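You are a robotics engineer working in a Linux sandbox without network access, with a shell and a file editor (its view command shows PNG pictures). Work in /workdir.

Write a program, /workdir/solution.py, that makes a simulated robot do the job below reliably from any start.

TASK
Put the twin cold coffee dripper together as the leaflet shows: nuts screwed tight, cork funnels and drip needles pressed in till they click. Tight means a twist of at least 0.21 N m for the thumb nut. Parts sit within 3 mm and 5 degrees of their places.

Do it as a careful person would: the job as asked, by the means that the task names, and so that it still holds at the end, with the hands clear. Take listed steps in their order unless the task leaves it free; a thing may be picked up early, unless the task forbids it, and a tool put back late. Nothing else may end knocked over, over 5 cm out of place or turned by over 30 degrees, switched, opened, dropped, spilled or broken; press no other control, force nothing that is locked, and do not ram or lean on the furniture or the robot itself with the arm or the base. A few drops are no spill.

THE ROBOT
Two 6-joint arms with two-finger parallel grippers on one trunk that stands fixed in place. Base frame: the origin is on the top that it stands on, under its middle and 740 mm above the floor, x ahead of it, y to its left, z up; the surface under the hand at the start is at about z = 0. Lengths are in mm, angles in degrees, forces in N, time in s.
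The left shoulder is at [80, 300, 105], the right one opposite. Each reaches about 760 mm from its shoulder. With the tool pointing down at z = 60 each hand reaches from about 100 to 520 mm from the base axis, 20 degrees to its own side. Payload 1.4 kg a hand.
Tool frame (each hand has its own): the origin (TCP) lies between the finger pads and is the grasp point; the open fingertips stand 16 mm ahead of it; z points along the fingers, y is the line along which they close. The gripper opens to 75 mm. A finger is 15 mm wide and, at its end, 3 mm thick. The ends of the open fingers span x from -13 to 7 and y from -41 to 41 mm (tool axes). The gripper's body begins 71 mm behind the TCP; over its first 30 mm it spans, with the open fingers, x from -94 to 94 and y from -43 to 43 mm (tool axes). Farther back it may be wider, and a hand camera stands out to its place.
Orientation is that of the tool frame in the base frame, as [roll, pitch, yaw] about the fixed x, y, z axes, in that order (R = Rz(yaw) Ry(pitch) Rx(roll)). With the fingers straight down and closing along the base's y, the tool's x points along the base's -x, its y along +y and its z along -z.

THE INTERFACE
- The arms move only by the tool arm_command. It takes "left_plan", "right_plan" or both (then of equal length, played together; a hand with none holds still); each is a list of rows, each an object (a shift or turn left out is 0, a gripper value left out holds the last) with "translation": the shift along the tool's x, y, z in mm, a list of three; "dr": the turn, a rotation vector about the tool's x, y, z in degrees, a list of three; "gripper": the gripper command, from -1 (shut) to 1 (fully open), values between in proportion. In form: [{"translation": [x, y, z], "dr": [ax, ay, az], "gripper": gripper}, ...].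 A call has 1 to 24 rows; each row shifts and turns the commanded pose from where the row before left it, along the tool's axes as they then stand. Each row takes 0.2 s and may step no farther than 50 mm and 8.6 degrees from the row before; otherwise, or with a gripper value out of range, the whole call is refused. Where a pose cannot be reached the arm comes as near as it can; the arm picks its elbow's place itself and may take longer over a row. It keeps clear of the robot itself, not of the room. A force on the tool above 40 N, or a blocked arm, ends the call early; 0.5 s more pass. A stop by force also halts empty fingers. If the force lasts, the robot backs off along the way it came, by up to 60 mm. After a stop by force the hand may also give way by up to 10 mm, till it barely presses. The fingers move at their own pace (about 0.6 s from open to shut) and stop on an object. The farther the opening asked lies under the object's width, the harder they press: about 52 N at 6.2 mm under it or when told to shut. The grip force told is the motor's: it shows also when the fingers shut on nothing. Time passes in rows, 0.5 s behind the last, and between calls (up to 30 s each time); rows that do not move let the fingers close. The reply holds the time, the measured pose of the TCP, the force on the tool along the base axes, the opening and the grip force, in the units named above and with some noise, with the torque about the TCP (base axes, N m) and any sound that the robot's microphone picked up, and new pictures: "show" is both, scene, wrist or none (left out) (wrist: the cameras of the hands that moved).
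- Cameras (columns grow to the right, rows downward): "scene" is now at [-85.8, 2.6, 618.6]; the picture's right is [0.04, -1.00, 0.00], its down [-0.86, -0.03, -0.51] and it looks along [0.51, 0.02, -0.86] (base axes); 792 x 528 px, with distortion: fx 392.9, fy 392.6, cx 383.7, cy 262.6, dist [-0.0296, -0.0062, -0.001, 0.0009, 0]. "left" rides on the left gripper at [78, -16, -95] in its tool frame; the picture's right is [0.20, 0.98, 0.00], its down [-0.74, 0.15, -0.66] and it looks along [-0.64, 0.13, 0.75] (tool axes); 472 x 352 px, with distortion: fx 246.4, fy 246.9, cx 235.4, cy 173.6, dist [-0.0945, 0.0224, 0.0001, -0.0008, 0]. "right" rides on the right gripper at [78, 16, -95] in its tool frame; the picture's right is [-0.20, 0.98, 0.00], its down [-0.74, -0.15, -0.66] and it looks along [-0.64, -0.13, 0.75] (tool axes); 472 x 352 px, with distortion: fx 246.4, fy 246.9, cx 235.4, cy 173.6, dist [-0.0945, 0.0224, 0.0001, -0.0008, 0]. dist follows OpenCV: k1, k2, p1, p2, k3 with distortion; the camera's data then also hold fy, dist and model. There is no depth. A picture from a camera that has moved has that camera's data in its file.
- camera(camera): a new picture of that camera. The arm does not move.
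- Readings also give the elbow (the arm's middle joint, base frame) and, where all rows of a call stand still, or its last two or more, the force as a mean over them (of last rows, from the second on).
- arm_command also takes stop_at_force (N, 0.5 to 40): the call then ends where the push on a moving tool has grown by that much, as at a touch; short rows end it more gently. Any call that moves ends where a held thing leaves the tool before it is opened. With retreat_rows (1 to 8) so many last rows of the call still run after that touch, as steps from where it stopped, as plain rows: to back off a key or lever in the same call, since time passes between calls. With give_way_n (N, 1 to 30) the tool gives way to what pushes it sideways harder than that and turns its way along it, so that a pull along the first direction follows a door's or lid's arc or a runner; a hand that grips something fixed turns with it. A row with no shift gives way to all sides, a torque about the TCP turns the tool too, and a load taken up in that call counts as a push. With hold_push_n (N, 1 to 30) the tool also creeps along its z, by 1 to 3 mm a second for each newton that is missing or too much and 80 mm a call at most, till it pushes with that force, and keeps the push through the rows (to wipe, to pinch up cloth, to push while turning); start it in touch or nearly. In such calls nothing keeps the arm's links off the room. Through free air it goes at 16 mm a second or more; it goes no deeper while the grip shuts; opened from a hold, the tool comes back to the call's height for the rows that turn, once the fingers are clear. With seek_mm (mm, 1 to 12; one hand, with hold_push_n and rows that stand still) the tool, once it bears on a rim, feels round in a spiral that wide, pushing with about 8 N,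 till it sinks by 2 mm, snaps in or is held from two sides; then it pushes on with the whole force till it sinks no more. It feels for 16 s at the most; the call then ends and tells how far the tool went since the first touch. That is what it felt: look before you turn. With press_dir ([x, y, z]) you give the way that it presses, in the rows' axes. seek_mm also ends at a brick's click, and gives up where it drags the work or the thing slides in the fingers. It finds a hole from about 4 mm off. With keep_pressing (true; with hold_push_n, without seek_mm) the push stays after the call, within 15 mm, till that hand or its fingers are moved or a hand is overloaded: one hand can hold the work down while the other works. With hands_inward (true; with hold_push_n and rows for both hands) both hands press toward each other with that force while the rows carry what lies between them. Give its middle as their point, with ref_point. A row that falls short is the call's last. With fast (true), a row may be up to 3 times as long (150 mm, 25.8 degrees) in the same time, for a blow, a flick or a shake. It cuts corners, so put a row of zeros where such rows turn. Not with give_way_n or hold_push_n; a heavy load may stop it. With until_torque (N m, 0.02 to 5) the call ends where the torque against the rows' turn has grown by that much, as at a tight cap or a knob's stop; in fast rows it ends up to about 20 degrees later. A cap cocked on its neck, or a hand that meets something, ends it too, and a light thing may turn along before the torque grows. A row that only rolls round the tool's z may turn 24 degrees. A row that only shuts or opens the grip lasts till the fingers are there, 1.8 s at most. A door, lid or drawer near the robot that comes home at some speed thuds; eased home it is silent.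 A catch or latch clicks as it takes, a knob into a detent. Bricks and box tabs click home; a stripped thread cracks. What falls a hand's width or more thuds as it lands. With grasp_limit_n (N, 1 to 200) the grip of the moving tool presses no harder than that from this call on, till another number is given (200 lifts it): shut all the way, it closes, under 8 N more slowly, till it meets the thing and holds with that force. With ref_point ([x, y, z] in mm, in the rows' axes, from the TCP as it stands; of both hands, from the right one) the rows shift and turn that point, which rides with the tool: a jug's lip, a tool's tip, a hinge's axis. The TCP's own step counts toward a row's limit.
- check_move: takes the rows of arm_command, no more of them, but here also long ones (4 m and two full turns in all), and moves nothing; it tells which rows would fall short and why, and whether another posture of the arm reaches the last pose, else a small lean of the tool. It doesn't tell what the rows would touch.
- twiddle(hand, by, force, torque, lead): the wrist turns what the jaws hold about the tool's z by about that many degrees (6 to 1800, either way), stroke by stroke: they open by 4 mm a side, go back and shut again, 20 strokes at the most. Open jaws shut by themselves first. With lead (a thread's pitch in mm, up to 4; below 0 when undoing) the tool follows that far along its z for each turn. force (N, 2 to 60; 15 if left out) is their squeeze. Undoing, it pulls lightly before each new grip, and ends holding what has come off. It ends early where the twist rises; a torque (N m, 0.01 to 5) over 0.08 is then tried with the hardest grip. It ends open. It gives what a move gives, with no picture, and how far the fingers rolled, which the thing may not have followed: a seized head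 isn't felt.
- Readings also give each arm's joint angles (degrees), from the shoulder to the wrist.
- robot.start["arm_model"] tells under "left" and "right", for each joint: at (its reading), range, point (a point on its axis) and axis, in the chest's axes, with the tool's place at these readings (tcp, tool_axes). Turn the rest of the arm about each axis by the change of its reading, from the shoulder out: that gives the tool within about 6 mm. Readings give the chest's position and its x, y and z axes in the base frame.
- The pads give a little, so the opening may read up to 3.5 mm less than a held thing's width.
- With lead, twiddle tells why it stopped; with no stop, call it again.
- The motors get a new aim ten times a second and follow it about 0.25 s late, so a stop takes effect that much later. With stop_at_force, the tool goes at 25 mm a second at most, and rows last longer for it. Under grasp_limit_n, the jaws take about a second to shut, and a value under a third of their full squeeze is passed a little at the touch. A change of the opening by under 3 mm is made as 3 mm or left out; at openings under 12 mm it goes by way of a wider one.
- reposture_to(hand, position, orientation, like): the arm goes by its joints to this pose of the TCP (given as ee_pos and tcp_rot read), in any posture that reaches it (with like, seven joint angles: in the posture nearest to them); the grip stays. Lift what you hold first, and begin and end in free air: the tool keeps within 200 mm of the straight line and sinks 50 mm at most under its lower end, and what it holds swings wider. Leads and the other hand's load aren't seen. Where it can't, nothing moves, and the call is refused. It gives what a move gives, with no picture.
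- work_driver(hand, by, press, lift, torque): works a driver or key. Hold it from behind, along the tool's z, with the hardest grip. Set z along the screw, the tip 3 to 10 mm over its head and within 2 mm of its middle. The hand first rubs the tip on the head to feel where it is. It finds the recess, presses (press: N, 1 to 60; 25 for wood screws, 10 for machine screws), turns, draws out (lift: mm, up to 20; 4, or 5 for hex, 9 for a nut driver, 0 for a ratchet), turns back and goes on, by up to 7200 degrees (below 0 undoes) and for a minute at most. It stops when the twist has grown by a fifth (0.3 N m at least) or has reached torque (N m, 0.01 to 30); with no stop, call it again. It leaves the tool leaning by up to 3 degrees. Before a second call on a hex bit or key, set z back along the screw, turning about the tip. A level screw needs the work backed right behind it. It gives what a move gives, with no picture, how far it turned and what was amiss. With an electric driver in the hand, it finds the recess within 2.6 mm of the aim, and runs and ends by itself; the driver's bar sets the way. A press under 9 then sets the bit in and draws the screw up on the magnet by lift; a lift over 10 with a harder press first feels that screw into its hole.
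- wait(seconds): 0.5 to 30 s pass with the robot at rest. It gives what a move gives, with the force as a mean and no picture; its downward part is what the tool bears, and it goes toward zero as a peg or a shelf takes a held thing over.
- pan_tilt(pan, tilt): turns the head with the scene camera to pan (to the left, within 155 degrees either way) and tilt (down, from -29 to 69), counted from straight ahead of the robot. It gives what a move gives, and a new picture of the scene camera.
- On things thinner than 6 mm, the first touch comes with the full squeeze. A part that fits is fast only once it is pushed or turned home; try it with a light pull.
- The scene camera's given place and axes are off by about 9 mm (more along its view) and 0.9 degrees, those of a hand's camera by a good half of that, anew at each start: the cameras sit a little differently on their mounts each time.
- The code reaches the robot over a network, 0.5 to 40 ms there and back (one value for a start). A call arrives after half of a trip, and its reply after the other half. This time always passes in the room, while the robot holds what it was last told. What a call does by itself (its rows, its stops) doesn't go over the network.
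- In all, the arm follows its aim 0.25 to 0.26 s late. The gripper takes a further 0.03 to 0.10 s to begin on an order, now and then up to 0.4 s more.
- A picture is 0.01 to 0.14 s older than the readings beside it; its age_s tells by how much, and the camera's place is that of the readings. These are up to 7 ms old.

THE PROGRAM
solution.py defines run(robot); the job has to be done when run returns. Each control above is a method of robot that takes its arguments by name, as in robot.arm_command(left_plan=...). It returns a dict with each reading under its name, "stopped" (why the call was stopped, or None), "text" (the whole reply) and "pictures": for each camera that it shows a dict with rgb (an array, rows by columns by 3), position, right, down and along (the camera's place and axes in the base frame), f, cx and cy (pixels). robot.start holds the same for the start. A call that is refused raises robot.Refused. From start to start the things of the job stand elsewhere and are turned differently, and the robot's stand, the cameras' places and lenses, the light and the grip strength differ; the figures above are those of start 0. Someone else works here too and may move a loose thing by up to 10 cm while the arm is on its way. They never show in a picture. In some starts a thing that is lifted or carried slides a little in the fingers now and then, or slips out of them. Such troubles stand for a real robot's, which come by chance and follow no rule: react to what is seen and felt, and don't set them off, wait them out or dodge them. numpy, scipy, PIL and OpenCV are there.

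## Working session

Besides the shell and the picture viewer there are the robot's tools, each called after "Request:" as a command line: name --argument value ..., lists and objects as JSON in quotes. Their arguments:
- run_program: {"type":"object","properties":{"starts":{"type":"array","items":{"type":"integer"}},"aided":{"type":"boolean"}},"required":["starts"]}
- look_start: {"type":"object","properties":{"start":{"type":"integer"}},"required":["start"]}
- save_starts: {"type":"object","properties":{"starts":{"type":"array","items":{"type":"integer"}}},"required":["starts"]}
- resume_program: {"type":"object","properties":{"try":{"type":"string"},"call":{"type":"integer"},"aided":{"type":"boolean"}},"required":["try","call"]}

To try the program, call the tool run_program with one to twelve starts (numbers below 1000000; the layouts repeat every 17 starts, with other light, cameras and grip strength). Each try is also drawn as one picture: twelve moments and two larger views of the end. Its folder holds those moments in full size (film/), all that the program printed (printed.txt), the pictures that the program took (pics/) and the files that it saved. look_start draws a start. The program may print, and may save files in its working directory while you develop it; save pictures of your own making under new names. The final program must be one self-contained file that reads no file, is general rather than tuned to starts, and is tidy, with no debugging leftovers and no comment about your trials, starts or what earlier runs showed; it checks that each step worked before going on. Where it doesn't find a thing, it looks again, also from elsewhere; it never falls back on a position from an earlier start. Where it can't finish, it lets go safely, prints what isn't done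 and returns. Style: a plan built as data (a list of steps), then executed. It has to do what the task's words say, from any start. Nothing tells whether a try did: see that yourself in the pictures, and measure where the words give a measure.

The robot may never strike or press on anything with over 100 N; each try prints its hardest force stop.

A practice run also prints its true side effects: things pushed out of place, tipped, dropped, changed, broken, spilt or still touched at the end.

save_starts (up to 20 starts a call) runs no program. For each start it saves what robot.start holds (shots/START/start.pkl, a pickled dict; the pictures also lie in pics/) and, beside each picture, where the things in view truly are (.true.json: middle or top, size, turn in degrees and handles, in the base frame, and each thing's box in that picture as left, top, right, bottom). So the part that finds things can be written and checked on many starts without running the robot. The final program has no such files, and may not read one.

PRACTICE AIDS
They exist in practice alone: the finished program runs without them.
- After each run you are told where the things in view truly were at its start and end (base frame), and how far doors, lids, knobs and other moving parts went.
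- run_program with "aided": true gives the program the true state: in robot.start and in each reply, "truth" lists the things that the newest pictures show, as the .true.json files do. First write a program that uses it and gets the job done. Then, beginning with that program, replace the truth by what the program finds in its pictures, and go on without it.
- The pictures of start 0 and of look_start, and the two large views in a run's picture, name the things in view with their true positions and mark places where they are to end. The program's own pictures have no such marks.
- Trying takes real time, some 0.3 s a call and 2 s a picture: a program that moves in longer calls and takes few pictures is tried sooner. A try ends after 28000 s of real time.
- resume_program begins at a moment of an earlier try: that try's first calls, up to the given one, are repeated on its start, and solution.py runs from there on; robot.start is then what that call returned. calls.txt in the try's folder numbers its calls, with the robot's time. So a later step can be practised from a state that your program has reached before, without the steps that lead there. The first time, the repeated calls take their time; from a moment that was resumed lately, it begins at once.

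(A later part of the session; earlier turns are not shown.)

```bash
cd /workdir; cat src/d_arm.py src/e_finding.py
```

```text
# ---------------------------------------------------------------------------
# The arms
# ---------------------------------------------------------------------------
class Trouble(Exception):
    """A step did not go as planned."""


FULL_OPENING = 75.0
JOINT_FRICTION = np.array([0.2, 0.45, 0.35, 0.5, 0.4, 0.45])  # degrees by which a joint trails its aim
JOINT_LEVER = np.radians([450, 450, 400, 260, 200, 100])  # mm that the hand moves for a degree
JOINT_FLEX = np.array([0, 0.06, 0.04, 0.7, 0.7, 0])  # degrees per N m that the motors do not see
TRAVEL_POSTURE = np.array([0.0, -30.0, 90.0, 78.0, 0.0, 0.0])

# The left hand's camera and fingers in its tool frame; the right hand is their mirror image.
CAMERA_MOUNT = shift(77.85, -16.15, -95.2)
CAMERA_MOUNT[:3, :3] = Rotation.from_matrix([[0.2028, -0.7388, -0.6426], [0.9792, 0.1535, 0.1326], [0, -0.6561, 0.7546]]).as_matrix()
FINGER_HULL = np.array([[5.5, 0, 16.5], [5.5, 3, 16.5], [5.7, 7.7, -12], [6, 25, -52], [6, 25, -74], [-60, 25, -64],
                        [-60, 3, -46], [-8.5, 3, 12.5], [-8.5, 0, 12.5], [-60, 0, -46], [-60, 0, -64], [6, 0, -64]])
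FINGER_OUTLINES = {
    -1: [[(5.4, -2.8, 16.15), (5.7, -7.65, -11.8), (5.85, -25.2, -54.2), (6.1, -25, -62.1), (-59.7, -24.8, -62.4)],
         [(5.4, -2.8, 16.15), (3.8, -0.3, 17.5), (-9.3, 0.3, 10.6), (-60, -3.1, -46.2)]],
    1: [[(4.5, 0.3, 15.85), (5.2, 3, 16.2), (5.5, 7.7, -11.5), (4.9, 23.8, -48.5), (3.5, 25.4, -73.85)],
        [(4.5, 0.3, 15.85), (-6.7, -0.4, 13.7), (-52.1, 2, -37.55)],
        [(6.7, -34.7, -64.4), (7.15, -22.8, -64.4)], [(-2.2, -35.5, -64.3), (-20, -35.3, -63.9)]],
}
LINK_BALLS = {
    1: [(0, 0, z, 46) for z in (0, 40, 80, 125, 170, 215, 264)],
    2: [(-40, 0, 40, 44)] + [(-60, 0, z, 36) for z in (85, 125, 165, 205)],
    3: [(0, 0, 0, 42), (0, 0, 40, 42)],
    5: [(0, 0, 0, 42), (0, 0, 40, 40)],
}
HAND_BALLS = [(x, y, -82, 21) for x in (-76, -44, -12) for y in (-26, 0, 26)]


def polyline(corners, spacing):
    return np.vstack([segment(a, b, spacing) for a, b in zip(corners, corners[1:])])


@dataclass(eq=False)
class Fingers:
    """The outline of a hand's own fingers, as a thing that edges can be fitted to."""
    lines: np.ndarray
    pose: np.ndarray
    foot = np.zeros(3)

    def edges(self, eye, spacing):
        return apply(self.pose, self.lines[:, :3]), self.lines[:, 3:] @ self.pose[:3, :3].T


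class Arm:
    """One arm: where its hand truly is, given what the motors read, and how to move it."""

    # Joint offsets, shift and tilt of the arm's foot, joint flex beyond the usual, shift of the hand.
    ERROR_SPREAD = np.array([0.5, 0.5, 0.5, 4, 4, 4, 8, 8, 5, 0.4, 0.4, 0.4, 0.04, 0.04, 0.3, 0.3, 3, 3, 3])

    def __init__(self, robot, name):
        self.robot, self.name, self.side = robot, name, SIDES[name]
        self.mount = np.diag([1.0, self.side, 1.0, 1.0]) @ CAMERA_MOUNT @ np.diag([self.side, 1.0, 1.0, 1.0])
        self.errors = np.zeros(len(self.ERROR_SPREAD))
        self.load = None
        self.grip = None  # pose of the load in the tool frame
        self.bias = np.zeros(6)  # by how much the aim has to lead for the joints to arrive
        self.clicked = False
        self.shunned = []  # postures at which taking or leaving a part went wrong
        self.read(robot.start)
        self.aim = self.joints

    # -- where the hand is --------------------------------------------------

    def read(self, reply):
        tool = shift(*reply[f"{self.name}_ee_pos"])
        tool[:3, :3] = Rotation.from_euler("xyz", reply[f"{self.name}_tcp_rot"], degrees=True).as_matrix()
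        self.joints = inverse_kinematics(tool, self.side)
        self.opening = reply[f"{self.name}_grip_width"]
        self.reply = reply
        self.clicked |= "snap" in str(reply.get("heard"))
        if self.load:
            self.load.pose = self.tool() @ self.grip
        return reply

    def footing(self):
        return nudge(self.errors[6:12], np.array([LINKS[0][0, 3], self.side * ARM_SPACING, 0]))

    def camera(self, joints):
        return self.tool(joints) @ self.mount

    def misreading(self, joints):
        """By how much the joints truly stand beyond their readings."""
        return self.errors[:6] + (JOINT_FLEX + np.r_[0, self.errors[12:16], 0]) * weight_torques(joints)

    def links(self, joints):
        footing = self.footing()
        links = [footing @ pose for pose in link_poses(joints + self.misreading(joints), self.side)]
        return links[:6] + [links[6] @ shift(*self.errors[16:])]

    def tool(self, joints=None):
        return self.links(self.joints if joints is None else joints)[-1]

    def joints_for(self, tool):
        joints = inverse_kinematics(inv(self.footing()) @ tool @ shift(*-self.errors[16:]), self.side)
        return joints - self.misreading(joints - self.misreading(joints))

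    def leaning_out(self, tools, angles, pivot):
        """Tool poses turned about a point of the tool, so that the fingers point further away from the arm's foot."""
        wrist = (tools @ inv(WRIST_TO_TCP))[..., :3, 3]
        outward = turn(Z, np.degrees(np.arctan2(wrist[..., 1] - self.side * ARM_SPACING, wrist[..., 0] - LINKS[0][0, 3])))
        about = tools @ shift(*pivot)
        about[..., :3, :3] = (outward @ turn(Y, -angles) @ inv(outward) @ about)[..., :3, :3]
        return about @ inv(shift(*pivot))

    def eased(self, tools, most, pivot):
        """Tool poses leaning out by as much as keeps the wrist off its stop."""
        excess = np.nan_to_num(self.joints_for(tools)[..., 3]) - (JOINT_RANGE[3, 1] - 3)
        return self.leaning_out(tools, np.clip(excess, 0, most), pivot)

    def jacobian(self, joints, point):
        """For a degree of each joint, the shift (mm) of a point of the tool and the tool's turn (degrees)."""
        *links, tool = self.links(joints)
        axes = np.stack([link[..., :3, axis] for link, axis in zip(links, JOINT_AXES)], -2)
        levers = np.stack([(tool @ shift(*point) - link)[..., :3, 3] for link in links], -2)
        return np.concatenate([np.radians(np.cross(axes, levers)), axes], -1)

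    def give(self, joints, point):
        """By how much the joints' aim has to lead for a point of the tool to press down with one newton."""
        return -np.degrees(self.jacobian(joints, point)[..., 2]) * (1 / JOINT_STIFFNESS + JOINT_FLEX / 1000)

    def finger_points(self, corners, sign, opening):
        return (np.asarray(corners, float) + [0, sign * opening / 2, 0]) * [1, self.side, 1]

    def body_balls(self):
        """Balls (x, y, z, radius) that cover the whole arm as it stands."""
        links, hand = self.links(self.joints), self.hand_balls(self.opening)
        parts = [(links[link], np.array(balls, float)) for link, balls in LINK_BALLS.items()] + [(links[6], hand[hand[:, 3] > 0])]
        parts.append((links[6], np.array([(x, y, z, 30) for x, z in ((-5, -8), (-20, -45)) for y in (-35, 35)], float)))
        parts.append((links[0], np.array([(0, 0, 25, 44), (8, 0, 65, 48)], float)))
        return np.vstack([np.c_[apply(pose, balls[:, :3]), balls[:, 3]] for pose, balls in parts])

    def hand_balls(self, opening):
        """Balls (x, y, z, radius) in the tool frame that cover the gripper and its camera."""
        outline = np.vstack([FINGER_HULL, polyline([*FINGER_HULL, FINGER_HULL[0]], 7)[:, :3]])
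        fingers = np.vstack([self.finger_points(outline * [1, sign, 1], sign, opening) for sign in (1, -1)])
        stalk = np.linspace(self.mount[:3, 3], [0, 0, -110], 5)
        return np.vstack([np.c_[fingers, np.zeros(len(fingers))], HAND_BALLS, np.c_[stalk, [16, 9, 9, 9, 9]]])

    # -- pictures -------------------------------------------------------------

    def view(self, reply=None):
        """The hand camera's picture, from the given reply or newly taken, with the fingers masked."""
        reply = reply or self.robot.camera(camera=self.name)
        view = View(reply["pictures"][self.name], self)
        view.pose = self.mount
        for sign in (1, -1):
            view.mask_hull(self.finger_points(FINGER_HULL * [1, sign, 1], sign, self.opening), 2)
        view.mask_hull(np.array([(x, y, z) for x in (-70, 7) for y in (-60, 60) for z in (-70, -74)], float), 3)
        view.reading, view.pose = self.joints, self.camera(self.joints)
        return view

    def find_camera_mount(self, reply):
        """Fit the camera's place on the hand to the outline of the open fingers; tells whether that worked."""
        lines = np.vstack([polyline(self.finger_points(corners, sign, self.opening), 2.0)
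                           for sign, outlines in FINGER_OUTLINES.items() for corners in outlines])
        view, fingers = View(reply["pictures"][self.name]), Fingers(lines, np.eye(4))
        view.pose = self.mount
        align(view, [fingers], [], self.mount, [5, 5, 5, 0.4, 0.4, 0.4], (4, 3, 2, 2, 1.5, 1.5), search=True)
        found = view.agreement(fingers, [])[0] > 0.75
        if found:
            self.mount = inv(fingers.pose) @ self.mount
        return found

    # -- moving ---------------------------------------------------------------

    def follow(self, waypoints, opening=None, rest=1, pace=1.0, **options):
        """Send the joints' aim through the waypoints. Returns the last reply."""
        aims = [self.aim]
        for waypoint in np.clip(waypoints, JOINT_RANGE[:, 0] + 0.2, JOINT_RANGE[:, 1] - 0.2):
            start, count = aims[-1], 1
            while not fits_rows(link_poses(np.linspace(start, waypoint, count + 1), self.side)[-1], pace):
                count += 1 + count // 8
            aims += list(np.linspace(start, waypoint, count + 1)[1:])
        return self.send(aims[1:] + [aims[-1]] * rest, {} if opening is None else {0: opening}, **options)

    def send(self, aims, openings, show="none", **options):
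        """Send one row for each aim of the joints; openings maps the number of a row to the opening asked from there on."""
        poses = link_poses(np.array([self.aim, *aims]), self.side)[-1]
        steps = inv(poses[:-1]) @ poses[1:]
        rows = [{"translation": step[:3, 3].tolist(), "dr": spin.tolist()} for step, spin in zip(steps, rotation_vector(steps))]
        for number, opening in openings.items():
            rows[number]["gripper"] = float(np.clip(2 * opening / FULL_OPENING - 1, -1, 1))
        for first in range(0, len(rows), 24):
            last = min(first + 24, len(rows))
            reply = self.command(rows[first:last], show=show if last == len(rows) else "none", **options)
            self.aim = aims[last - 1]
        return reply

    def command(self, rows, **options):
        reply = self.read(self.robot.arm_command(**{f"{self.name}_plan": rows}, **options))
        if reply["stopped"] or "out of reach" in reply["text"]:
            raise Trouble(f"the {self.name} arm was stopped: {reply['stopped'] or 'out of reach'}")
        return reply

    def resync(self, joints=None):
        """Give the arm an absolute aim, which rows alone cannot."""
        joints = self.joints if joints is None else joints
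        pose = link_poses(joints, self.side)[-1]
        angles = Rotation.from_matrix(pose[:3, :3]).as_euler("xyz", degrees=True)
        try:
            self.read(self.robot.reposture_to(hand=self.name, position=pose[:3, 3].tolist(), orientation=angles.tolist(),
                                              like=self.reply[f"{self.name}_joint angles"]))
            self.aim = joints
        except self.robot.Refused:
            self.aim = self.joints

    def glide(self, tools, rest=0, **options):
        """Move through nearby tool poses, one row each."""
        joints = self.joints_for(np.array(tools))
        if joint_margin(joints).min() < -3:
            raise Trouble(f"the {self.name} arm does not reach there")
        return self.follow(joints + self.bias, rest=rest, **options)

    def learn_bias(self, tool, gain):
        self.bias = np.clip(self.bias + gain * (self.joints_for(tool) - self.joints), -3, 3)

    def settle(self, tool, tolerance=1.5):
        """Creep up on a tool pose in free air."""
        for _ in range(3):
            error = self.tool()[:3, 3] - tool[:3, 3]
            if norm(error / [1, 1, 1.5]) < tolerance:
                return
            self.learn_bias(tool, 0.8)
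            self.glide([tool])


class Head:
    """The scene camera on its mast."""

    ERROR_SPREAD = np.array([6, 6, 8, 0.5, 0.5, 0.5])  # shift and tilt of the camera on its mount

    def __init__(self, robot, arms):
        self.robot, self.arms = robot, arms
        self.errors = np.zeros(6)

    def camera(self, told):
        return told @ nudge(self.errors)

    def view(self, reply):
        view = View(reply["pictures"]["scene"], self)
        view.pose = self.camera(view.reading)
        for arm in self.arms:
            view.mask_balls(arm.body_balls() + [0, 0, 0, 8])
        return view

    def look(self, pan, tilt=55.0):
        return self.view(self.robot.pan_tilt(pan=float(np.clip(pan, -80, 80)), tilt=tilt))


def fits_rows(poses, pace):
    steps = inv(poses[:-1]) @ poses[1:]
    return norm(steps[:, :3, 3], axis=1).max() <= 45 * pace and norm(rotation_vector(steps), axis=1).max() <= 8 * pace


# ---------------------------------------------------------------------------
# Keeping clear of things
# ---------------------------------------------------------------------------
ROBOT_BODY = [Thing("mast", standing(-40, 0), Shape([Round(52, 0, 700)]), False)] + [
    Thing("arm foot", standing(60, side * ARM_SPACING), Shape([Round(50, 0, 130), Block(36, 100, 0, 6)]), False) for side in (1, -1)]
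PARKED = {side: np.array([135.0 * side, 20.0, 55.0, 75.0, 0.0, 0.0]) for side in (1, -1)}
PARKED_ARMS = {side: Thing("upper arm", link_poses(PARKED[side], side)[1], Shape([Round(48, 0, 290)]), False) for side in (1, -1)}
SELF_GAP = 12.0  # the robot refuses to come nearer than this to its own upper arm
CLOSE_BONUS = 8.0
THINGS, BODY, CLUTTER, HAND_HEIGHT, LOAD_HEIGHT = range(5)  # the gaps that a Clearance tells
TRAVEL_ROOM = np.array([28.0, 22.0, 28.0, 112.0, 112.0])  # high enough to pass over any loose part


def gaps(points, radii, obstacles):
    """For each of a stack of point sets, the smallest gap to the obstacles, up to 60 mm."""
    gap = np.full(len(points), 60.0)
    for thing in obstacles:
        near = thing.near(points, 60 + radii)
        if near.any():
            distance = np.full(near.shape, np.inf)
            distance[near] = thing.distance(points[near])
            gap = np.minimum(gap, (distance - radii).min(1))
    return gap


class Clearance:
    """Tells how far an arm in given postures, with what it carries, stays from everything else.

    The hand is meant to come close to the things in `close`, so its gaps to those count for more.
    The cargo, given as points in the tool frame, is not checked against its mates.
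    """

    def __init__(self, arm, obstacles, clutter, opening, cargo=None, close=(), mates=()):
        self.arm, self.clutter, self.close, self.mates = arm, [clutter], list(close), mates
        self.obstacles = [thing for thing in obstacles if thing not in close]
        self.hand, self.cargo = arm.hand_balls(opening), cargo

    def __call__(self, joints):
        flat = np.reshape(joints, (-1, 6))
        usable = joint_margin(flat) > -1
        found = np.full((len(flat), len(TRAVEL_ROOM)), -999.0)
        if usable.any():
            found[usable] = self.smallest_gaps(self.arm.links(flat[usable]))
        return found.reshape(np.shape(joints)[:-1] + found.shape[1:])

    def smallest_gaps(self, links):
        def carried(*parts):
            points = [balls[:, :3] @ links[link][:, :3, :3].transpose(0, 2, 1) + links[link][:, None, :3, 3] for link, balls in parts]
            return np.concatenate(points, 1), np.concatenate([balls[:, 3] for link, balls in parts])

        def lowest(points, radii):
            return (points[..., 2] - radii).min(1)

        limbs = [(link, np.array(balls, float)) for link, balls in LINK_BALLS.items()]
        held = [] if self.cargo is None else [(6, np.c_[self.cargo, np.zeros(len(self.cargo))])]
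        arm, hand, front = carried((1, limbs[0][1][2:]), *limbs[1:]), carried((6, self.hand)), carried((6, self.hand), *held)
        things = [gaps(*hand, self.obstacles), gaps(*hand, self.close) + CLOSE_BONUS, gaps(*arm, self.obstacles + self.close)]
        if held:
            things.append(gaps(*carried(*held), [thing for thing in self.obstacles + self.close if thing not in self.mates]))
        along, offset = links[1][:, None, :3, 2], front[0] - links[1][:, None, :3, 3]
        beside = offset - along * np.clip((offset * along).sum(-1, keepdims=True), 0, LINKS[2][2, 3])
        body = ROBOT_BODY + [PARKED_ARMS[-self.arm.side]]
        own = [(norm(beside, axis=-1) - front[1]).min(1) - LINK_BALLS[1][0][3] - SELF_GAP,
               gaps(*front, body), gaps(*carried(*limbs[1:]), body), gaps(*arm, ROBOT_BODY[:1])]
        return np.c_[np.min(things, 0), np.min(own, 0), np.minimum(gaps(*front, self.clutter), gaps(*arm, self.clutter)),
                     np.minimum(lowest(*hand), lowest(*carried(*limbs[1:]))), lowest(*front)]


def travel(a, b):
    return norm((np.asarray(a) - b) * JOINT_LEVER, axis=-1)


def find_route(start, goal, clearance, room=TRAVEL_ROOM):
    """Waypoints from one posture to another that keep room around the arm, less near both ends."""
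    start_gaps, goal_gaps = clearance(np.array([start, goal])) - 1.5

    def roomy(path):
        near_ends = np.minimum(start_gaps + 0.12 * travel(path, start)[:, None], goal_gaps + 0.12 * travel(path, goal)[:, None])
        return (clearance(path) >= np.minimum(room, near_ends)).all()

    def free(a, b):
        path = np.linspace(a, b, int(travel(a, b) / 14) + 3)
        return all(roomy(path[k::3]) for k in range(3))

    if free(start, goal):
        return [goal]
    random = np.random.default_rng(0)
    raised = [np.r_[end[0], TRAVEL_POSTURE[1:]] for end in (start, goal)]
    vias = [end + share * (high - end) for share in (0.25, 0.5, 1.0) for end, high in zip((start, goal), raised)]
    vias[4:4] = [(start + goal) / 2 + share * ((raised[0] + raised[1]) - (start + goal)) / 2 for share in (0.3, 0.6)]
    trees = [[[start]], [[goal]]]
    for attempt in range(250):
        if attempt < len(vias):
            via = vias[attempt]
        else:
            ends = random.permutation([start, goal, *raised])
            via = ends[0] + random.uniform(0, 0.7) * (ends[1] - ends[0]) + random.normal(0, [12, 10, 10, 12, 10, 15])
        if not roomy(via[None]):
            continue
        branches = []
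        for tree in trees:
            nearest = sorted(tree, key=lambda branch: travel(branch[-1], via) + 40 * len(branch))[:3]
            branch = next((branch for branch in nearest if free(branch[-1], via)), None)
            if branch:
                tree.append(branch + [via])
                branches.append(branch)
        if len(branches) == 2:
            return (branches[0] + [via] + branches[1][::-1])[1:]
    if room[THINGS] > 15:
        return find_route(start, goal, clearance, room - 9)
    raise Trouble("there is no free way for the arm")


# ---------------------------------------------------------------------------
# Finding things in a picture by their colour and their edges
# ---------------------------------------------------------------------------
def ring(radius, *heights):
    return np.array([(radius * np.cos(a), radius * np.sin(a), z) for z in heights for a in np.arange(0, 2 * np.pi, 0.9)])


def strips(x, y, z):
    return np.array([(a, b, z) for a in (-x, x) for b in np.linspace(-y, y, 4)], float)


@dataclass(frozen=True)
class Look:
    """Points on a thing, and the colour that they show in the terms of View.colours()."""
    probes: np.ndarray
    colour: tuple
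    spread: tuple
    brass: bool = False


BRASS_GLINT = (0.45, 0.08, 0.45), (0.25, 0.12, 0.25)
LOOKS = {
    "base": Look(strips(42, 132, 24), (-0.41, -0.01, -0.01), (0.15, 0.03, 0.03)),
    "shelf": Look(strips(24, 122, 10), (-0.38, 0.24, 0.17), (0.25, 0.07, 0.08)),
    "leg rack": Look(strips(28, 25, 18), (-0.20, 0.27, 0.44), (0.30, 0.06, 0.12)),
    "needle rack": Look(strips(9, 38, 24), (-0.17, 0.27, 0.43), (0.30, 0.06, 0.12)),
    "leg": Look(ring(4, 35, 95), (-1.05, 0.32, 0.30), (0.45, 0.09, 0.10)),
    "needle": Look(ring(2, 78), (-0.90, 1.17, 0.14), (0.50, 0.35, 0.20)),
    "tank": Look(ring(18, 25, 75), (-0.75, -0.33, -0.29), (0.35, 0.12, 0.12)),
    "cork": Look(ring(19, 15), (0.07, 0.235, 0.435), (0.25, 0.05, 0.07)),
    "filter": Look(ring(16, 3), (-0.30, 0.23, 0.82), (0.35, 0.07, 0.25), brass=True),
    "nut": Look(ring(8, 15), (-0.20, 0.22, 0.87), (0.55, 0.08, 0.22), brass=True),
    "lid": Look(ring(19, 15), (-0.88, 0.02, 0.0), (0.35, 0.05, 0.05)),
    "cup": Look(ring(17, 30, 55), (-0.30, 0.008, 0.01), (0.70, 0.025, 0.035)),
    "flask": Look(ring(16, 12, 50), (-0.17, -0.038, 0.03), (0.25, 0.02, 0.025)),
}


def likeness(colours, kind):
    look = LOOKS[kind]
    shades = [(look.colour, look.spread)] + [BRASS_GLINT] * look.brass
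    return np.exp(-0.5 * np.min([(((colours - np.float32(mean)) / np.float32(spread)) ** 2).sum(-1) for mean, spread in shades], 0))


def candidates(view, tint, kind, stance, places, tiles):
    """The best place in each tile of the picture for a thing in one stance, as (score, pose)."""
    probes = apply(stance, LOOKS[kind].probes)
    keep = np.flatnonzero(sum(sample(tint, view.project(places + probe)) for probe in probes[::3]) > 0.25 * len(probes[::3]))
    colour = sample(tint, view.project(places[keep, None] + probes)).mean(1)
    keep, colour = keep[colour > 0.3], colour[colour > 0.3]
    found = []
    for tile in np.unique(tiles[keep]):
        here = tiles[keep] == tile
        spots = places[keep[here]]
        middle = spots.mean(0)
        thing = Thing(kind, shift(*middle) @ stance)
        spacing = max(thing.shape.extent / 14, 4 * norm(middle - view.eye) / view.focal[0])
        points, directions = thing.edges(view.eye, spacing)
        scores = view.fit_of(points + (spots - middle)[:, None], view.normals(points, directions)) * np.sqrt(colour[here])
        found.append((scores.max(), shift(*spots[scores.argmax()]) @ stance))
    return found


def refit(view, tint, thing, others, spread=4.0):
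    """Move a thing onto its edges, and tell from 0 to 1 how well the picture bears it out; None if too little of it shows."""
    others = [other for other in others if other is not thing and not other.shape.clear]
    probes = LOOKS[thing.kind].probes
    shown = view.unhidden(apply(thing.pose, probes), others)
    if shown.mean() < 0.4 or len(view.visible_edges(thing, others)[0]) < 12:
        return None
    level = thing.foot[2]
    align(view, [thing], others, shift(*thing.foot), [spread, spread, spread * thing.shape.extent / 60, 0, 0, 3 * (not thing.shape.round)],
          (4, 3, 2, 1.5), search=spread > 4)
    credit = view.bears_out(thing, others) * sample(tint, view.project(apply(thing.pose, probes[shown]))).mean() ** 0.25
    sight = apply(thing.pose, probes.mean(0)) - view.eye
    thing.pose = shift(*sight * (level - thing.foot[2]) / min(sight[2], -50)) @ thing.pose
    return credit


def find(view, colours, kind, stances, wanted, others, most=6):
    """Things of a kind that the picture shows where wanted(places) holds, best first, as (credit, thing)."""
    view, tint, pixels = view.suited_to(kind), likeness(colours, kind), view.pixel_grid(2)
    found = []
    for stance in stances:
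        middle = apply(stance, LOOKS[kind].probes.mean(0))
        places = view.on_level(pixels, middle[2]) - middle
        keep = on_table(places)
        keep[keep] = wanted(places[keep]) & view.shows(places[keep] + middle)
        found += candidates(view, tint, kind, stance, places[keep], (pixels[keep] // 48) @ [1, 100])
    things = []
    for score, pose in sorted(found, key=lambda item: -item[0]):
        if len(things) < most and all(norm(pose[:3, 3] - thing.foot) > 15 for thing in things):
            things.append(Thing(kind, pose))
    return sorted([(refit(view, tint, thing, others) or 0.0, thing) for thing in things], key=lambda item: -item[0])
```

```bash
cd /workdir; cat src/f_survey.py src/g_grasping.py src/h_plan.py
```

```text
# ---------------------------------------------------------------------------
# What stands where
# ---------------------------------------------------------------------------
# Things that lie ready in a fixed arrangement: the height at which each stands, and what it holds.
FIXTURES = {
    "base": (0, []),
    "shelf": (12, []),
    "leg rack": (0, [("leg", shift(0, side * 50, 4)) for side in (1, -1)]),
    "needle rack": (0, [("needle", shift(0, side * 28, 8)) for side in (1, -1)]),
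}
LOOSE_KINDS = ("tank", "cork", "filter", "lid", "flask", "cup", "nut")
SURE = {"cup": 0.46, "flask": 0.28, "tank": 0.42}  # credit from which a find counts, where it is less than usual
VIEW_WOBBLE = [0.6, 0.6, 0.6, 0.12, 0.12, 0.12]  # how far one view may be from what its carrier tells


def sure(kind):
    return SURE.get(kind, 0.58)


def vacant(places, things, gap):
    """Which places on the table are at least so far from the things."""
    free = np.ones(len(places), bool)
    for thing in things:
        free &= thing.distance(places * [1, 1, 0] + UP * (thing.foot[2] + 0.6 * thing.shape.height)) > gap
    return free


def fit_together(views, things, carriers, reaches, move_things=True):
    """Fit the errors of the cameras' carriers, and the places of the things, to all the views at once."""
    poses = [thing.pose for thing in things]
    freedoms = [[15, 15] + [2] * (not thing.shape.round) for thing in things] if move_things else []
    spreads = [carrier.ERROR_SPREAD for carrier in carriers] + [VIEW_WOBBLE] * len(views) + freedoms
    ends = np.cumsum([len(spread) for spread in spreads])
    last = [None] * len(spreads)

    def assign(values):
        parts = np.split(values, ends[:-1])
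        changed = [not np.array_equal(part, old) for part, old in zip(parts, last)]
        last[:] = parts
        for carrier, errors in zip(carriers, parts):
            carrier.errors = errors
        for k, view in enumerate(views, len(carriers)):
            if changed[k] or any(changed[:len(carriers)]):
                view.pose = view.carrier.camera(view.reading) @ nudge(parts[k])
        for k, (thing, pose, _) in enumerate(zip(things, poses, freedoms), len(carriers) + len(views)):
            if changed[k]:
                thing.pose = pose @ standing(*parts[k][:2], 0, *parts[k][2:])

    start = np.zeros(ends[-1])
    start[:ends[len(carriers) - 1]] = np.concatenate([carrier.errors for carrier in carriers])
    pairs = [(view, thing) for view in views for thing in things if len(view.visible_edges(thing, things)[0]) > 10]
    if pairs:
        adjust(pairs, things, assign, np.concatenate(spreads), reaches, start)


def overall_agreement(view, things):
    """The share of all the things' edges that a view bears out."""
    shares, counts = np.transpose([view.agreement(thing, things) for thing in things])
    return shares @ counts / max(counts.sum(), 150)


def locate_camera(view, things, target, spread):
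    """Correct the pose of a view by the things that it shows, which lie around a target."""
    poses = [thing.pose for thing in things]
    frame = shift(*target - view.eye) @ view.pose
    step, _ = align(view, things, things, frame, spread, (5, 4, 3, 2), search=True)
    for thing, pose in zip(things, poses):
        thing.pose = pose
    view.pose = inv(frame @ nudge(step) @ inv(frame)) @ view.pose


def calibrate(arm, views):
    """Set an arm's errors so that they explain where its camera was found to be."""
    def misfit(errors):
        arm.errors = errors
        offs = [difference(view.pose, arm.camera(view.reading), view.eye + 300 * view.pose[:3, 2]) for view in views]
        return np.r_[(np.array(offs) / [2, 2, 2, 0.5, 0.5, 0.5]).ravel(), errors / arm.ERROR_SPREAD]

    arm.errors = least_squares(misfit, arm.errors, max_nfev=8).x


def bare_table(view, things):
    """Which pixels show nothing but the table, and which tell nothing because something known is in front."""
    light, red, blue = cv2.split(cv2.GaussianBlur(view.colours(things), (0, 0), 1.5))
    odd = (np.abs(red) > 0.04) | (np.abs(blue) > 0.05) | (blue - red > 0.04) | (light < -0.7) | (light > 0.4)
    odd |= norm(cv2.GaussianBlur(view.grain, (0, 0), 1.0), axis=2) > 0.5
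    known = copy(view)
    known.masked = view.masked.copy()
    for thing in things + ROBOT_BODY[1:]:
        known.mask_hull(apply(thing.pose, thing.shape.surface), 7)
    covered = known.masked > 0
    wide = cv2.morphologyEx(np.uint8(~odd | covered), cv2.MORPH_OPEN, cv2.getStructuringElement(cv2.MORPH_ELLIPSE, (15, 15)))
    return (cv2.dilate(wide * ~covered, np.ones((5, 5))) > 0) & ~covered, covered


class Clutter:
    """Whatever else stands on the table: columns on the places that are not bare, as high as they could be."""

    CELL, CORNER, COUNT = 10.0, np.array([0.0, -900.0, 0.0]), (86, 181, 46)
    TALLEST = 190.0  # in the working area; behind it the leaflets rise higher, leaning back
    BACK, SLOPE = 510.0, 2.2

    def __init__(self, views, things):
        points = self.CORNER + self.CELL * np.moveaxis(np.indices(self.COUNT), 0, -1)
        clear, seen = np.zeros((2, *self.COUNT), bool)
        for view in views:
            bare, covered = bare_table(view, things)
            pixels, shown = view.project(points), view.shows(points)
            clear |= shown & (sample(np.float32(bare), pixels) > 0.5)
            seen |= shown & (sample(np.float32(covered), pixels) < 0.5)
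        x, height = points[:, :1, :1, 0], points[..., 2]
        taken = ndimage.binary_opening(seen[..., 0] & ~clear[..., 0] & (x[..., 0] > 50), np.ones((3, 3)))
        taken |= ndimage.binary_closing(taken, np.ones((1, 14))) & ~clear[..., 0] & (x[..., 0] > self.BACK)
        possible = taken[..., None] & ~clear & (height <= np.where(x > self.BACK, self.SLOPE * (x - self.BACK), self.TALLEST))
        solid = np.cumsum(possible[..., ::-1], -1)[..., ::-1] > 0
        self.field = self.CELL * (ndimage.distance_transform_edt(~solid) - ndimage.distance_transform_edt(solid))

    def near(self, points, reach):
        return points[..., 0] > 0

    def distance(self, points):
        index = np.moveaxis((points - self.CORNER) / self.CELL, -1, 0)
        return ndimage.map_coordinates(self.field, index, order=1, mode="nearest") - self.CELL / 2


class World:
    """The things on the table, as far as they have been seen."""

    def __init__(self):
        self.things = []
        self.hints = []  # (credit, thing) for places that deserve a closer look
        self.overviews = []  # scene views from before anything was touched
        self.first_seen = []  # the things as they stood when they were found
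        self.clutter = None
        self.fitted = {}  # by kind and place

    def of_kind(self, kind):
        return [thing for thing in self.things if thing.kind == kind]

    @property
    def base(self):
        return self.of_kind("base")[0]

    def missing(self):
        return [kind for kind in LOOSE_KINDS if len(self.of_kind(kind)) < 2]

    def near_base(self, places, reach=500):
        return np.abs(apply(inv(self.base.pose), places)[..., 1]) < reach

    def add(self, thing):
        self.things.append(thing)
        self.first_seen.append(thing if thing.kind in FIXTURES else copy(thing))

    def lose(self, thing):
        DEV("lost", thing.kind, thing.foot)
        self.things.remove(thing)
        self.hints.append((2.0, thing))

    def map_clutter(self):
        self.first_seen = [copy(thing) for thing in self.first_seen]
        self.clutter = Clutter(self.overviews, self.first_seen)

    def find_fixtures(self, view):
        """Add the fixtures that a scene view shows; tells whether all are known now."""
        colours = view.colours(self.things)
        for kind, (z, contents) in FIXTURES.items():
            if self.of_kind(kind):
                continue
            if kind == "base":
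                yaws, wanted = np.arange(-45, 46, 3.0), on_table
            else:
                yaws = yaw_of(self.base.pose) + np.arange(-24, 25, 3.0)
                wanted = lambda places: self.near_base(places) & vacant(places, self.things, 15)
            finds = find(view, colours, kind, [standing(0, 0, z, yaw) for yaw in yaws], wanted, self.things, most=3)
            DEV("fixture", kind, [(score, thing.foot) for score, thing in finds])
            if not finds or finds[0][0] < 0.5:
                return False
            fixture = finds[0][1]
            for thing in [fixture] + [Thing(name, fixture.pose @ place) for name, place in contents]:
                self.add(thing)
            fit_together([view], self.things, [view.carrier], (3, 2, 1.5))
        return True

    def find_missing(self, view, strictness=1.0):
        """Add the loose things that a view shows and that are not known yet."""
        colours = view.colours(self.things) if self.missing() else None
        for kind in self.missing():
            wanted = lambda places: self.near_base(places) & vacant(places, self.things + ROBOT_BODY, 12)
            for score, thing in find(view, colours, kind, [np.eye(4)], wanted, self.things):
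                if not vacant(thing.foot[None], self.things, 12)[0]:
                    continue
                if score > strictness * sure(kind) and kind in self.missing():
                    DEV("found", kind, thing.foot, score)
                    self.add(thing)
                elif score > 0.65 * sure(kind):
                    self.hints.append((score / sure(kind), thing))

    def review(self, view, things):
        """Bring the places of things up to date with a view, and lose those that are gone; tells whether all were as known."""
        colours, as_known = view.colours(self.things), True
        for thing in things:
            trial = copy(thing)
            others = [other for other in self.things if other is not thing]
            if view.unhidden(apply(thing.pose, LOOKS[thing.kind].probes), others).mean() < 0.7:
                continue
            credit = refit(view.suited_to(thing.kind), likeness(colours, thing.kind), trial, others, spread=5)
            DEV("review", thing.kind, thing.foot, trial.foot - thing.foot, credit)
            if credit is not None and credit > 0.6 * sure(thing.kind):
                as_known &= norm(trial.foot - thing.foot) < 8
                thing.pose = trial.pose
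            elif credit is not None and credit < 0.4 * sure(thing.kind) and thing.kind in LOOSE_KINDS:
                as_known = False
                self.lose(thing)
        return as_known

    def next_look(self, kinds, views, tried):
        """Where to look for missing things: at the best hint, or where the views show least of the table."""
        self.hints = [(credit, thing) for credit, thing in self.hints if vacant(thing.foot[None], self.things, 12)[0]]
        wanted = [hint for hint in self.hints if hint[1].kind in kinds]
        if wanted:
            place = max(wanted, key=lambda hint: hint[0])[1].foot
            self.hints = [hint for hint in self.hints if norm(hint[1].foot - place) > 40]
            return place
        places = np.array([(x, y, 10) for x in range(30, 700, 20) for y in range(-780, 781, 20)], float)
        places = places[self.near_base(places, 420) & vacant(places, self.things + ROBOT_BODY, 20)]
        looks = sum(view.unhidden(places, self.things) * min(1, 450 / norm(view.eye - places, axis=1).min()) for view in views)
        looks = looks + sum(norm(places - place, axis=1) < 70 for place in tried)
        need = np.exp(-3.0 * looks) * np.where(self.clutter.distance(places) > -25, 1, 0.02)
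        return places[(np.exp(-norm(places[:, None] - places, axis=2) / 60) @ need).argmax()]


# ---------------------------------------------------------------------------
# Choosing the arm, and the way it holds a part
# ---------------------------------------------------------------------------
ANY_TURN = tuple(range(-180, 180, 10))
HALF_TURN = (0, 180)


@dataclass(frozen=True)
class Hold:
    """How the fingers take a kind of part."""
    height: float  # of the pads on the part
    depth: float  # of that place beyond the TCP
    width: float
    opening: float  # before and after the grip
    lift: float  # how far the part comes straight up from where it lay
    leans: tuple  # of the fingers, the best first
    turns: tuple = ANY_TURN  # about the upright, that leave the part the same
    heading: float = 0.0
    cant: float = 0.0  # by how much the part may hang askew above its place

    @property
    def pads(self):
        return np.array([-1.5, 0.0, self.depth])

    def grasp(self, lean):
        """The tool's pose in the part's frame."""
        return tool_pose((0, 0, self.height), self.heading, lean) @ shift(*-self.pads)


HOLDS = {
    "flask": Hold(60, 4, 53.5, 75, 30, (15, 22, 8, 30, 38, 45, 52)),
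    "cork": Hold(12, 10, 54.5, 75, 25, (10, 4, 16, 22, 28, 34, 39)),
    "leg": Hold(102, 4, 15.5, 40, 22, (30, 24, 36, 18, 42, 48), HALF_TURN),
    "shelf": Hold(5, 10, 57.5, 75, 25, (25, 30, 20, 15, 10, 35), HALF_TURN, heading=90, cant=8),
    "nut": Hold(11, 10, 26.5, 46, 25, (22, 16, 28, 10, 34, 39)),
    "cup": Hold(56, 4, 53.5, 75, 30, (28, 22, 35, 16, 42, 50)),
    "filter": Hold(54, 9, 11, 34, 25, (35, 28, 42, 22, 50, 56)),
    "tank": Hold(62, 4, 55.5, 75, 25, (35, 42, 28, 50, 56)),
    "needle": Hold(81, 9, 11, 34, 30, (50, 46, 54, 58, 62, 66)),
    "lid": Hold(13, 10, 54.5, 75, 25, (42, 39, 45, 36)),
}
STAGING_LEANS = (10, 0, 20, -10, 30, -20, 38, -30, 46, 54)  # for moving a part to a handier place first


def raised(pose, height):
    return shift(z=height) @ pose


@dataclass(frozen=True)
class Berth:
    """A pose at which a part is taken or left, and what surrounds it there."""
    kind: str
    pose: np.ndarray
    lift: float  # how far the way up from there is straight
    obstacles: list
    clutter: Clutter
    close: list = ()  # things that the fingers are meant to come close to
    mates: list = None  # things that the part may touch as it is put there; None where it is only taken
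    force: float = 0.0  # with which it is pressed home

    def way_up(self, arm, grasps):
        """Postures that lead up from here: straight up by the lift, then back along the fingers to a height for travelling."""
        hold = HOLDS[self.kind]
        heights = np.linspace(0, self.lift, int(self.lift / 9) + 2)
        straight = [arm.eased(raised(self.pose @ grasps, height), hold.cant * (height > 0), hold.pads) for height in heights]
        end = np.full(grasps.shape[:-2] + (6,), np.nan)
        for extra in (0, 10, -10, 20, -20, 30):
            high = arm.leaning_out(straight[-1], extra, hold.pads)
            back = np.maximum(TRAVEL_ROOM[LOAD_HEIGHT] + hold.height - high[..., 2, 3], 25) / np.maximum(-high[..., 2, 2], 0.5)
            high[..., :3, 3] -= back[..., None] * high[..., :3, 2]
            joints = arm.joints_for(high)
            end = np.where((np.isnan(end[..., 0]) & (joint_margin(joints) > 3))[..., None], joints, end)
        postures = arm.joints_for(np.array(straight))
        return np.stack([*postures, *np.linspace(postures[-1], end, SLANT_STEPS + 1)[1:]], -2)

    def merits(self, arm, grasps):
        """How good each of some grasps, which differ by a turn about the upright, is; far below zero where it will not do."""
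        ways = self.way_up(arm, grasps)
        pressing = ways[:, 0] + self.force * arm.give(ways[:, 0], HOLDS[self.kind].pads)
        margin = np.minimum(joint_margin(ways).min(1), joint_margin(pressing))
        merits, usable = np.full(len(ways), -999.0), margin > 2
        if usable.any():
            cargo = None if self.mates is None else apply(inv(grasps[0]), SHAPES[self.kind].surface)
            samples = ways[usable][:, [0, -SLANT_STEPS - 1, -4, -1]]
            clearance = Clearance(arm, self.obstacles, self.clutter, HOLDS[self.kind].opening, cargo, self.close, self.mates or ())
            things, body, room, height, _ = clearance(samples).min(1).T
            gap = np.minimum(things, height + CLOSE_BONUS)
            awkward = np.abs(samples[:, 0, 4:]) @ [0.04, 0.03] + sum(25 * (travel(samples[:, 0], bad) < 70) for bad in arm.shunned)
            merits[usable] = (np.minimum(margin[usable], 8) + np.minimum(gap, 14) + np.minimum(body - 8, 0) + 0.3 * np.minimum(room, 25)
                              + 0.3 * np.minimum(room, 0) - awkward - 500 * ((gap < 4) | (body < -7) | (room < -50)))
        return merits

    def best(self, arm, grasp):
        """The best way for an arm to turn a grasp about the upright: its merit, and the turned grasp."""
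        grasps = turn(Z, np.array(HOLDS[self.kind].turns, float)) @ grasp
        merits = self.merits(arm, grasps)
        return merits.max(), grasps[merits.argmax()]


@dataclass(frozen=True)
class Carry:
    """One way to take a part so that it can be brought to another berth."""
    merit: float
    source: Berth
    arm: Arm
    grasp: np.ndarray


SLANT_STEPS = 5
FULL_MERIT, NO_MERIT = 29.5, -100.0  # of a berth that leaves nothing to be desired, and of one that will not do


def best_carry(sources, target, arms, leans=None):
    """The best way to bring one of the parts to the target, preferring the first arm; None where there is none."""
    hold = HOLDS[target.kind]
    leans = leans or hold.leans
    options = sorted((0.25 * abs(lean - leans[0]) + 3 * rank, rank, lean) for rank in range(len(arms)) for lean in leans)
    best = Carry(NO_MERIT, None, None, None)
    for cost, rank, lean in options:
        if 2 * FULL_MERIT - cost < best.merit + 2:
            break
        place_merit, _ = target.best(arms[rank], hold.grasp(lean))
        for source in sources if place_merit + FULL_MERIT - cost > best.merit + 2 else ():
            pick_merit, grasp = source.best(arms[rank], hold.grasp(lean))
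            if pick_merit + place_merit - cost > best.merit:
                best = Carry(pick_merit + place_merit - cost, source, arms[rank], grasp)
    return best if best.arm else None


# ---------------------------------------------------------------------------
# The plan
# ---------------------------------------------------------------------------
@dataclass(frozen=True)
class Seat:
    """Where a kind of part goes, with heights counted from the table or, for the way in, from the seat."""
    places: tuple  # distances to the left of the base's middle
    height: float
    rims: tuple  # where the part meets the rims that it has to pass
    guides: tuple = ()  # kinds of parts that show where the seat is, as it has some play; the last one holds it
    stop: float = 0.0  # where the fingers let go, or begin to press
    force: float = 0.0  # about what it takes to make it click
    tip: float = 0.0  # angle by which it is tipped so that one corner goes in first


STATIONS, POSTS = (STATION, -STATION), (POST, -POST)
SEATS = {
    "flask": Seat(STATIONS, 19, (5,)),
    "cork": Seat(STATIONS, 83.5, (7.5,), ("flask",), stop=6, force=22),
    "leg": Seat(POSTS, 8, (16,), tip=4),
    "shelf": Seat((0.0,), 126, (26,), ("leg",)),
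    "nut": Seat(POSTS, 136, (16,), ("shelf", "leg"), stop=6),
    "cup": Seat(STATIONS, 118, (18,), ("nut", "shelf")),
    "filter": Seat(STATIONS, 140, (46,), ("shelf", "cup")),
    "tank": Seat(STATIONS, 179, (24, 7), ("shelf", "filter", "cup")),
    "needle": Seat(STATIONS, 212, (62, 16), ("cup", "tank"), force=18),
    "lid": Seat(STATIONS, 267, (34, 7.5), ("needle", "tank"), stop=5),
}


@dataclass(frozen=True)
class Step:
    action: str  # a method of Job
    kind: str
    place: float

    def __str__(self):
        side = "left " if self.place > 0 else "right " if self.place < 0 else ""
        return f"{self.action} the {side}{self.kind}"


def build_plan():
    """The steps in the order of the leaflet."""
    plan = []
    for kind, seat in SEATS.items():
        for place in seat.places:
            plan.append(Step("fit", kind, place))
            if kind == "nut":
                plan.append(Step("tighten", kind, place))
    return plan
```

```bash
cd /workdir; cat src/i_workplace.py; cat src/z_main.py dev/harness.py dev/build.py
```

```text
# ---------------------------------------------------------------------------
# Getting about, and looking around
# ---------------------------------------------------------------------------
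class Workplace:
    """The robot at its table. One arm works at a time; the other is parked behind its shoulder."""

    def __init__(self, robot):
        self.robot, self.world = robot, World()
        self.arms = [Arm(robot, name) for name in SIDES]
        self.head = Head(robot, self.arms)

    @property
    def arm(self):
        return self.arms[0]

    def use(self, arm):
        if arm is not self.arm:
            self.park()
            self.arms.reverse()

    def park(self):
        self.go(PARKED[self.arm.side], rest=0)

    def clearance(self, arm, opening=FULL_OPENING):
        cargo = apply(arm.grip, arm.load.shape.surface) if arm.load else None
        obstacles = [thing for thing in self.world.things if thing is not arm.load]
        return Clearance(arm, obstacles, self.world.clutter, arm.opening if arm.load else max(opening, arm.opening), cargo)

    def go(self, posture, opening=None, **options):
        """Take the arm to a posture by a free way, halting briefly at each corner."""
        route = find_route(self.arm.aim, posture, self.clearance(self.arm, opening or 0))
        DEV("route", len(route), posture)
        self.arm.bias = np.zeros(6)
        return self.arm.follow(np.repeat(route, 2, 0)[:-1], opening, **options)

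    def go_and_look(self, posture, opening=None):
        return self.arm.view(self.go(posture, opening, rest=2, show="wrist"))

    def viewpoint(self, arm, target, distance, unlike=()):
        """The best posture from which a hand's camera sees a place, and its merit; unlike some postures, if they are given."""
        grids = np.meshgrid(np.arange(0, 360, 20.0), [35.0, 50.0, 65.0, 80.0], np.arange(0, 360, 30.0))
        azimuth, elevation, roll = (grid.ravel() for grid in grids)
        clearance = self.clearance(arm)
        for further in (0, 50, 100):
            cameras = shift(*target) @ turn(Z, azimuth) @ turn(Y, 90 + elevation) @ shift(z=-distance - further) @ turn(Z, roll) @ turn(X, -15)
            joints = arm.joints_for(cameras @ inv(arm.mount))
            merits = 0.5 * elevation - 0.03 * travel(joints, arm.aim) - 0.2 * further
            if len(unlike):
                merits += 0.6 * np.min([np.minimum(norm((joints - other)[:, 3:], axis=1), 70) for other in unlike], 0)
            usable = np.flatnonzero(joint_margin(joints) > 4)
            for k in usable[np.argsort(-merits[usable])]:
                hidden = any(thing.hides(target[None], cameras[k, :3, 3])[0] for thing in self.world.things + ROBOT_BODY
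                             if thing.distance(target) > 0)
                if not hidden and (clearance(joints[k]) > TRAVEL_ROOM + 15).all():
                    return merits[k], joints[k]
        return NO_MERIT, None

    def look_at(self, target, distance, unlike=()):
        """A picture of a place from the hand that is better placed for it; None where neither can get one."""
        options = [(*self.viewpoint(arm, target, distance, unlike), arm) for arm in self.arms]
        merit, posture, arm = max(options, key=lambda option: option[0])
        if posture is not None:
            self.use(arm)
            return self.go_and_look(posture, FULL_OPENING)

    def survey(self):
        """Find out where things are, and where the hands and cameras truly are."""
        world = self.world
        for arm in self.arms:
            mounted = arm.find_camera_mount(self.robot.start)
            arm.resync()
            arm.follow([np.r_[arm.aim[0], TRAVEL_POSTURE[1:]], np.r_[90 * arm.side, TRAVEL_POSTURE[1:]], PARKED[arm.side]], FULL_OPENING)
            if not mounted:
                arm.find_camera_mount(self.robot.camera(camera=arm.name))
        pan, tilt = self.robot.start["head pan, tilt"]
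        views = [self.head.look(pan + aside, tilt) for aside in (0, -35, 35)]
        overview = next((view for view in views if world.find_fixtures(view)), None)
        if overview is None:
            raise Trouble("the base, the shelf and the racks are not all to be seen")
        world.find_missing(overview)
        fit_together([overview], world.things, [self.head], (3, 2, 1.5))
        for view in views:
            if view is not overview:
                view.pose = self.head.camera(view.reading)
                locate_camera(view, world.things, world.base.foot, [2, 2, 2, 0.3, 0.3, 0.3])
                world.find_missing(view)
        world.overviews = views
        world.map_clutter()
        DEV("view", "overview", overview, world.things, world.things)
        close_ups = []
        for arm in sorted(self.arms, key=lambda arm: arm.side * world.base.foot[1]):
            self.use(arm)
            close_ups += self.calibration_views()
        fit_together([overview] + close_ups, world.things, [self.head, *self.arms], (4, 3, 2, 2, 1.5, 1.5))
        for view in views:
            if view is not overview:
                locate_camera(view, world.things, world.base.foot, [2, 2, 2, 0.3, 0.3, 0.3])
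        for view in close_ups:
            DEV("view", "calibration", view, world.things, world.things)
            world.find_missing(view)
        self.search(LOOSE_KINDS, views + close_ups)
        world.map_clutter()
        DEV("world", self)

    def calibration_views(self):
        """Calibrate the arm at work on three views of the base from different sides."""
        arm, things, target = self.arm, self.world.things, self.world.base.foot + 20 * UP
        views, tried = [], []
        for distance in (340, 300, 260, 320, 280, 340):
            _, posture = self.viewpoint(arm, target, distance, tried)
            if posture is None:
                continue
            tried.append(posture)
            view = self.go_and_look(posture)
            locate_camera(view, things, target, [9, 9, 6, 1.5, 1.5, 1.5] if views else [26, 26, 14, 4, 4, 4])
            DEV("calibration", arm.name, overall_agreement(view, things))
            if overall_agreement(view, things) > 0.3:
                views.append(view)
                calibrate(arm, views)
            if len(views) == 3:
                return views
        raise Trouble(f"the {arm.name} hand's camera does not make out the base")

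    def search(self, kinds, views=()):
        """Look around with the hands' cameras for the missing things of some kinds."""
        views, tried = list(views), []
        for _ in range(16):
            missing = [kind for kind in self.world.missing() if kind in kinds]
            if not missing:
                return
            tried.append(self.world.next_look(missing, views, tried) * [1, 1, 0] + 15 * UP)
            DEV("search", missing, tried[-1])
            view = self.look_at(tried[-1], 230, [view.reading for view in views[-2:] if view.carrier in self.arms])
            if view:
                self.world.find_missing(view)
                DEV("view", "search", view, self.world.things, self.world.things)
                views.append(view)


def run(robot):
    job, plan = Job(robot), build_plan()
    try:
        job.survey()
        while plan:
            job.attempt(plan[0])
            plan.pop(0)
    except Trouble as trouble:
        print(f"Stopped, because {trouble}. Not done: {', '.join(map(str, plan))}.")
    if job.world.clutter:
        job.withdraw()
import pickle,time,sys,os,traceback
np.set_printoptions(precision=2,suppress=True,linewidth=250)
NAMES={'coffee flask':'flask','cork funnel':'cork','dripper leg':'leg','dripper shelf':'shelf','thumb nut':'nut','grounds cup':'cup','mesh filter':'filter','water tank':'tank','drip needle':'needle','tank lid':'lid'}
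class Log:
    def __init__(s,r,n=0): s.r=r; s.start=r.start; s.Refused=r.Refused; s.f=open('log.txt','w'); s.n=n; s.k=0; s.t0=time.time(); s.truth=[]; s.clock=0
    def __getattr__(s,n):
        def f(**k):
            t=time.time()
            try: o=getattr(s.r,n)(**k)
            except s.r.Refused as e: s.say('  REFUSED',n,e);raise
            s.n+=1;s.clock=o.get('clock',s.clock)
            if o.get('pictures'): s.truth=o.get('truth',[])
            h='left' if 'left_plan' in k or k.get('hand')=='left' or k.get('camera')=='left' else 'right'
            extra={a:b for a,b in o.items() if not a.startswith(('left_','right_','chest','head','text','truth','pictures','clock','left joints','right joints')) and b is not None}
            s.say(f"  #{s.n} {n} {h} t={o.get('clock')} real={time.time()-t:.1f} rows={len(k.get(h+'_plan',[]))} F={o.get(h+'_contact_force')} w={o.get(h+'_grip_width')} {extra or ''}")
            return o
        return f
    def say(s,*a): print(*[round(x,2) if isinstance(x,float) else x for x in a],file=s.f,flush=True)
def draw(view,things,others=None,S=2,col=(0,255,0),img=None):
    if img is None: img=cv2.resize(view.rgb,None,fx=S,fy=S,interpolation=cv2.INTER_CUBIC)
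    for t in things:
        P,_=view.visible_edges(t,things if others is None else others,5)
        for u in view.project(P): cv2.circle(img,tuple(np.round(((u+.5)*S-.5)*8).astype(int)),7,col,-1,cv2.LINE_AA,3)
    return img
class Pk(pickle.Pickler):
    def persistent_id(s,o):
        if o is LOG: return ('log',)
        if isinstance(o,type) and globals().get(o.__name__) is o and o.__module__==Thing.__module__: return ('cls',o.__name__)
        if isinstance(o,Shape):
            for k,v in SHAPES.items():
                if v is o: return ('shape',k)
        if isinstance(o,View): return ('none',)
class Upk(pickle.Unpickler):
    def persistent_load(s,p): return LOG if p[0]=='log' else globals()[p[1]] if p[0]=='cls' else SHAPES[p[1]] if p[0]=='shape' else None
def DEV(tag,*a):
    if tag=='view':
        name,view,things,others=a;LOG.k+=1;f=f'v{LOG.k:03d}_{name}.jpg';cv2.imwrite(f,np.ascontiguousarray(draw(view,things,others)[...,::-1]),[1,88]);LOG.say('   pic',f)
    elif tag=='truth':
        arm,th=a;c=[t for t in LOG.truth if NAMES.get(t['name'])==th.kind];mid=apply(th.pose,[0,0,th.shape.height/2])
        if c:
            t=min(c,key=lambda t:norm(np.array(t['centre'])-mid));LOG.say('   truth',th.kind,t['centre'],t['foot_top_z'],'tilt',t['tilt'],'yaw',t['yaw'],'| believed-true',mid[:2]-t['centre'][:2],round(th.foot[2]-t['foot_top_z'][0],1),'tilt',round(tilt_of(th.pose),1))
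    elif tag=='world':
        for t in a[0].world.things: LOG.say('   thing',t.kind,t.foot,round(yaw_of(t.pose),1))
        for x in a[0].arms: LOG.say('   errors',x.name,x.errors)
    elif tag=='step':
        job,step=a;f=f'state_{LOG.n}.pkl';c=job.world.clutter;c.field=c.field.astype(np.float16);Pk(open(f,'wb')).dump((job,step));c.field=c.field.astype(float)
        LOG.say('STEP',str(step),f,'sim',LOG.clock,'real',round(time.time()-LOG.t0))
    else: LOG.say(tag,*a)
_run=run
def run(robot):
    global LOG
    conf=eval(open('/workdir/dev/conf.txt').read());LOG=Log(robot)
    try:
        if conf.get('resume'):
            LOG.n=int(conf['resume'].split('_')[-1][:-4]);job,step=Upk(open('/workdir/runs/'+conf['resume'],'rb')).load();job.world.clutter.field=job.world.clutter.field.astype(float)
            plan=build_plan();plan=plan[plan.index(step):][:conf.get('steps',99)]
            if conf.get('exp'): exec(open('/workdir/dev/'+conf['exp']).read(),dict(globals(),job=job,step=step))
            else:
                for st in plan: job.attempt(st)
                job.withdraw()
        else:
            if conf.get('steps'):
                full=build_plan();globals()['build_plan']=lambda:full[:conf['steps']]
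            _run(LOG)
    except Exception: LOG.say('CRASH',traceback.format_exc());print('CRASH',traceback.format_exc()[-300:])
    LOG.say('END sim',LOG.clock,'real',round(time.time()-LOG.t0),'cpu',round(time.process_time()))
import glob,sys
out=''.join(open(f).read() for f in sorted(glob.glob('/workdir/src/[a-z]_*.py')))
if 'final' in sys.argv: out=''.join(l for l in out.splitlines(True) if 'DEV(' not in l)
else: out+='\n\n'+open('/workdir/dev/harness.py').read()
open('/workdir/solution.py','w').write(out);compile(out,'solution.py','exec');print(len(out.split('\n')),'lines')
```

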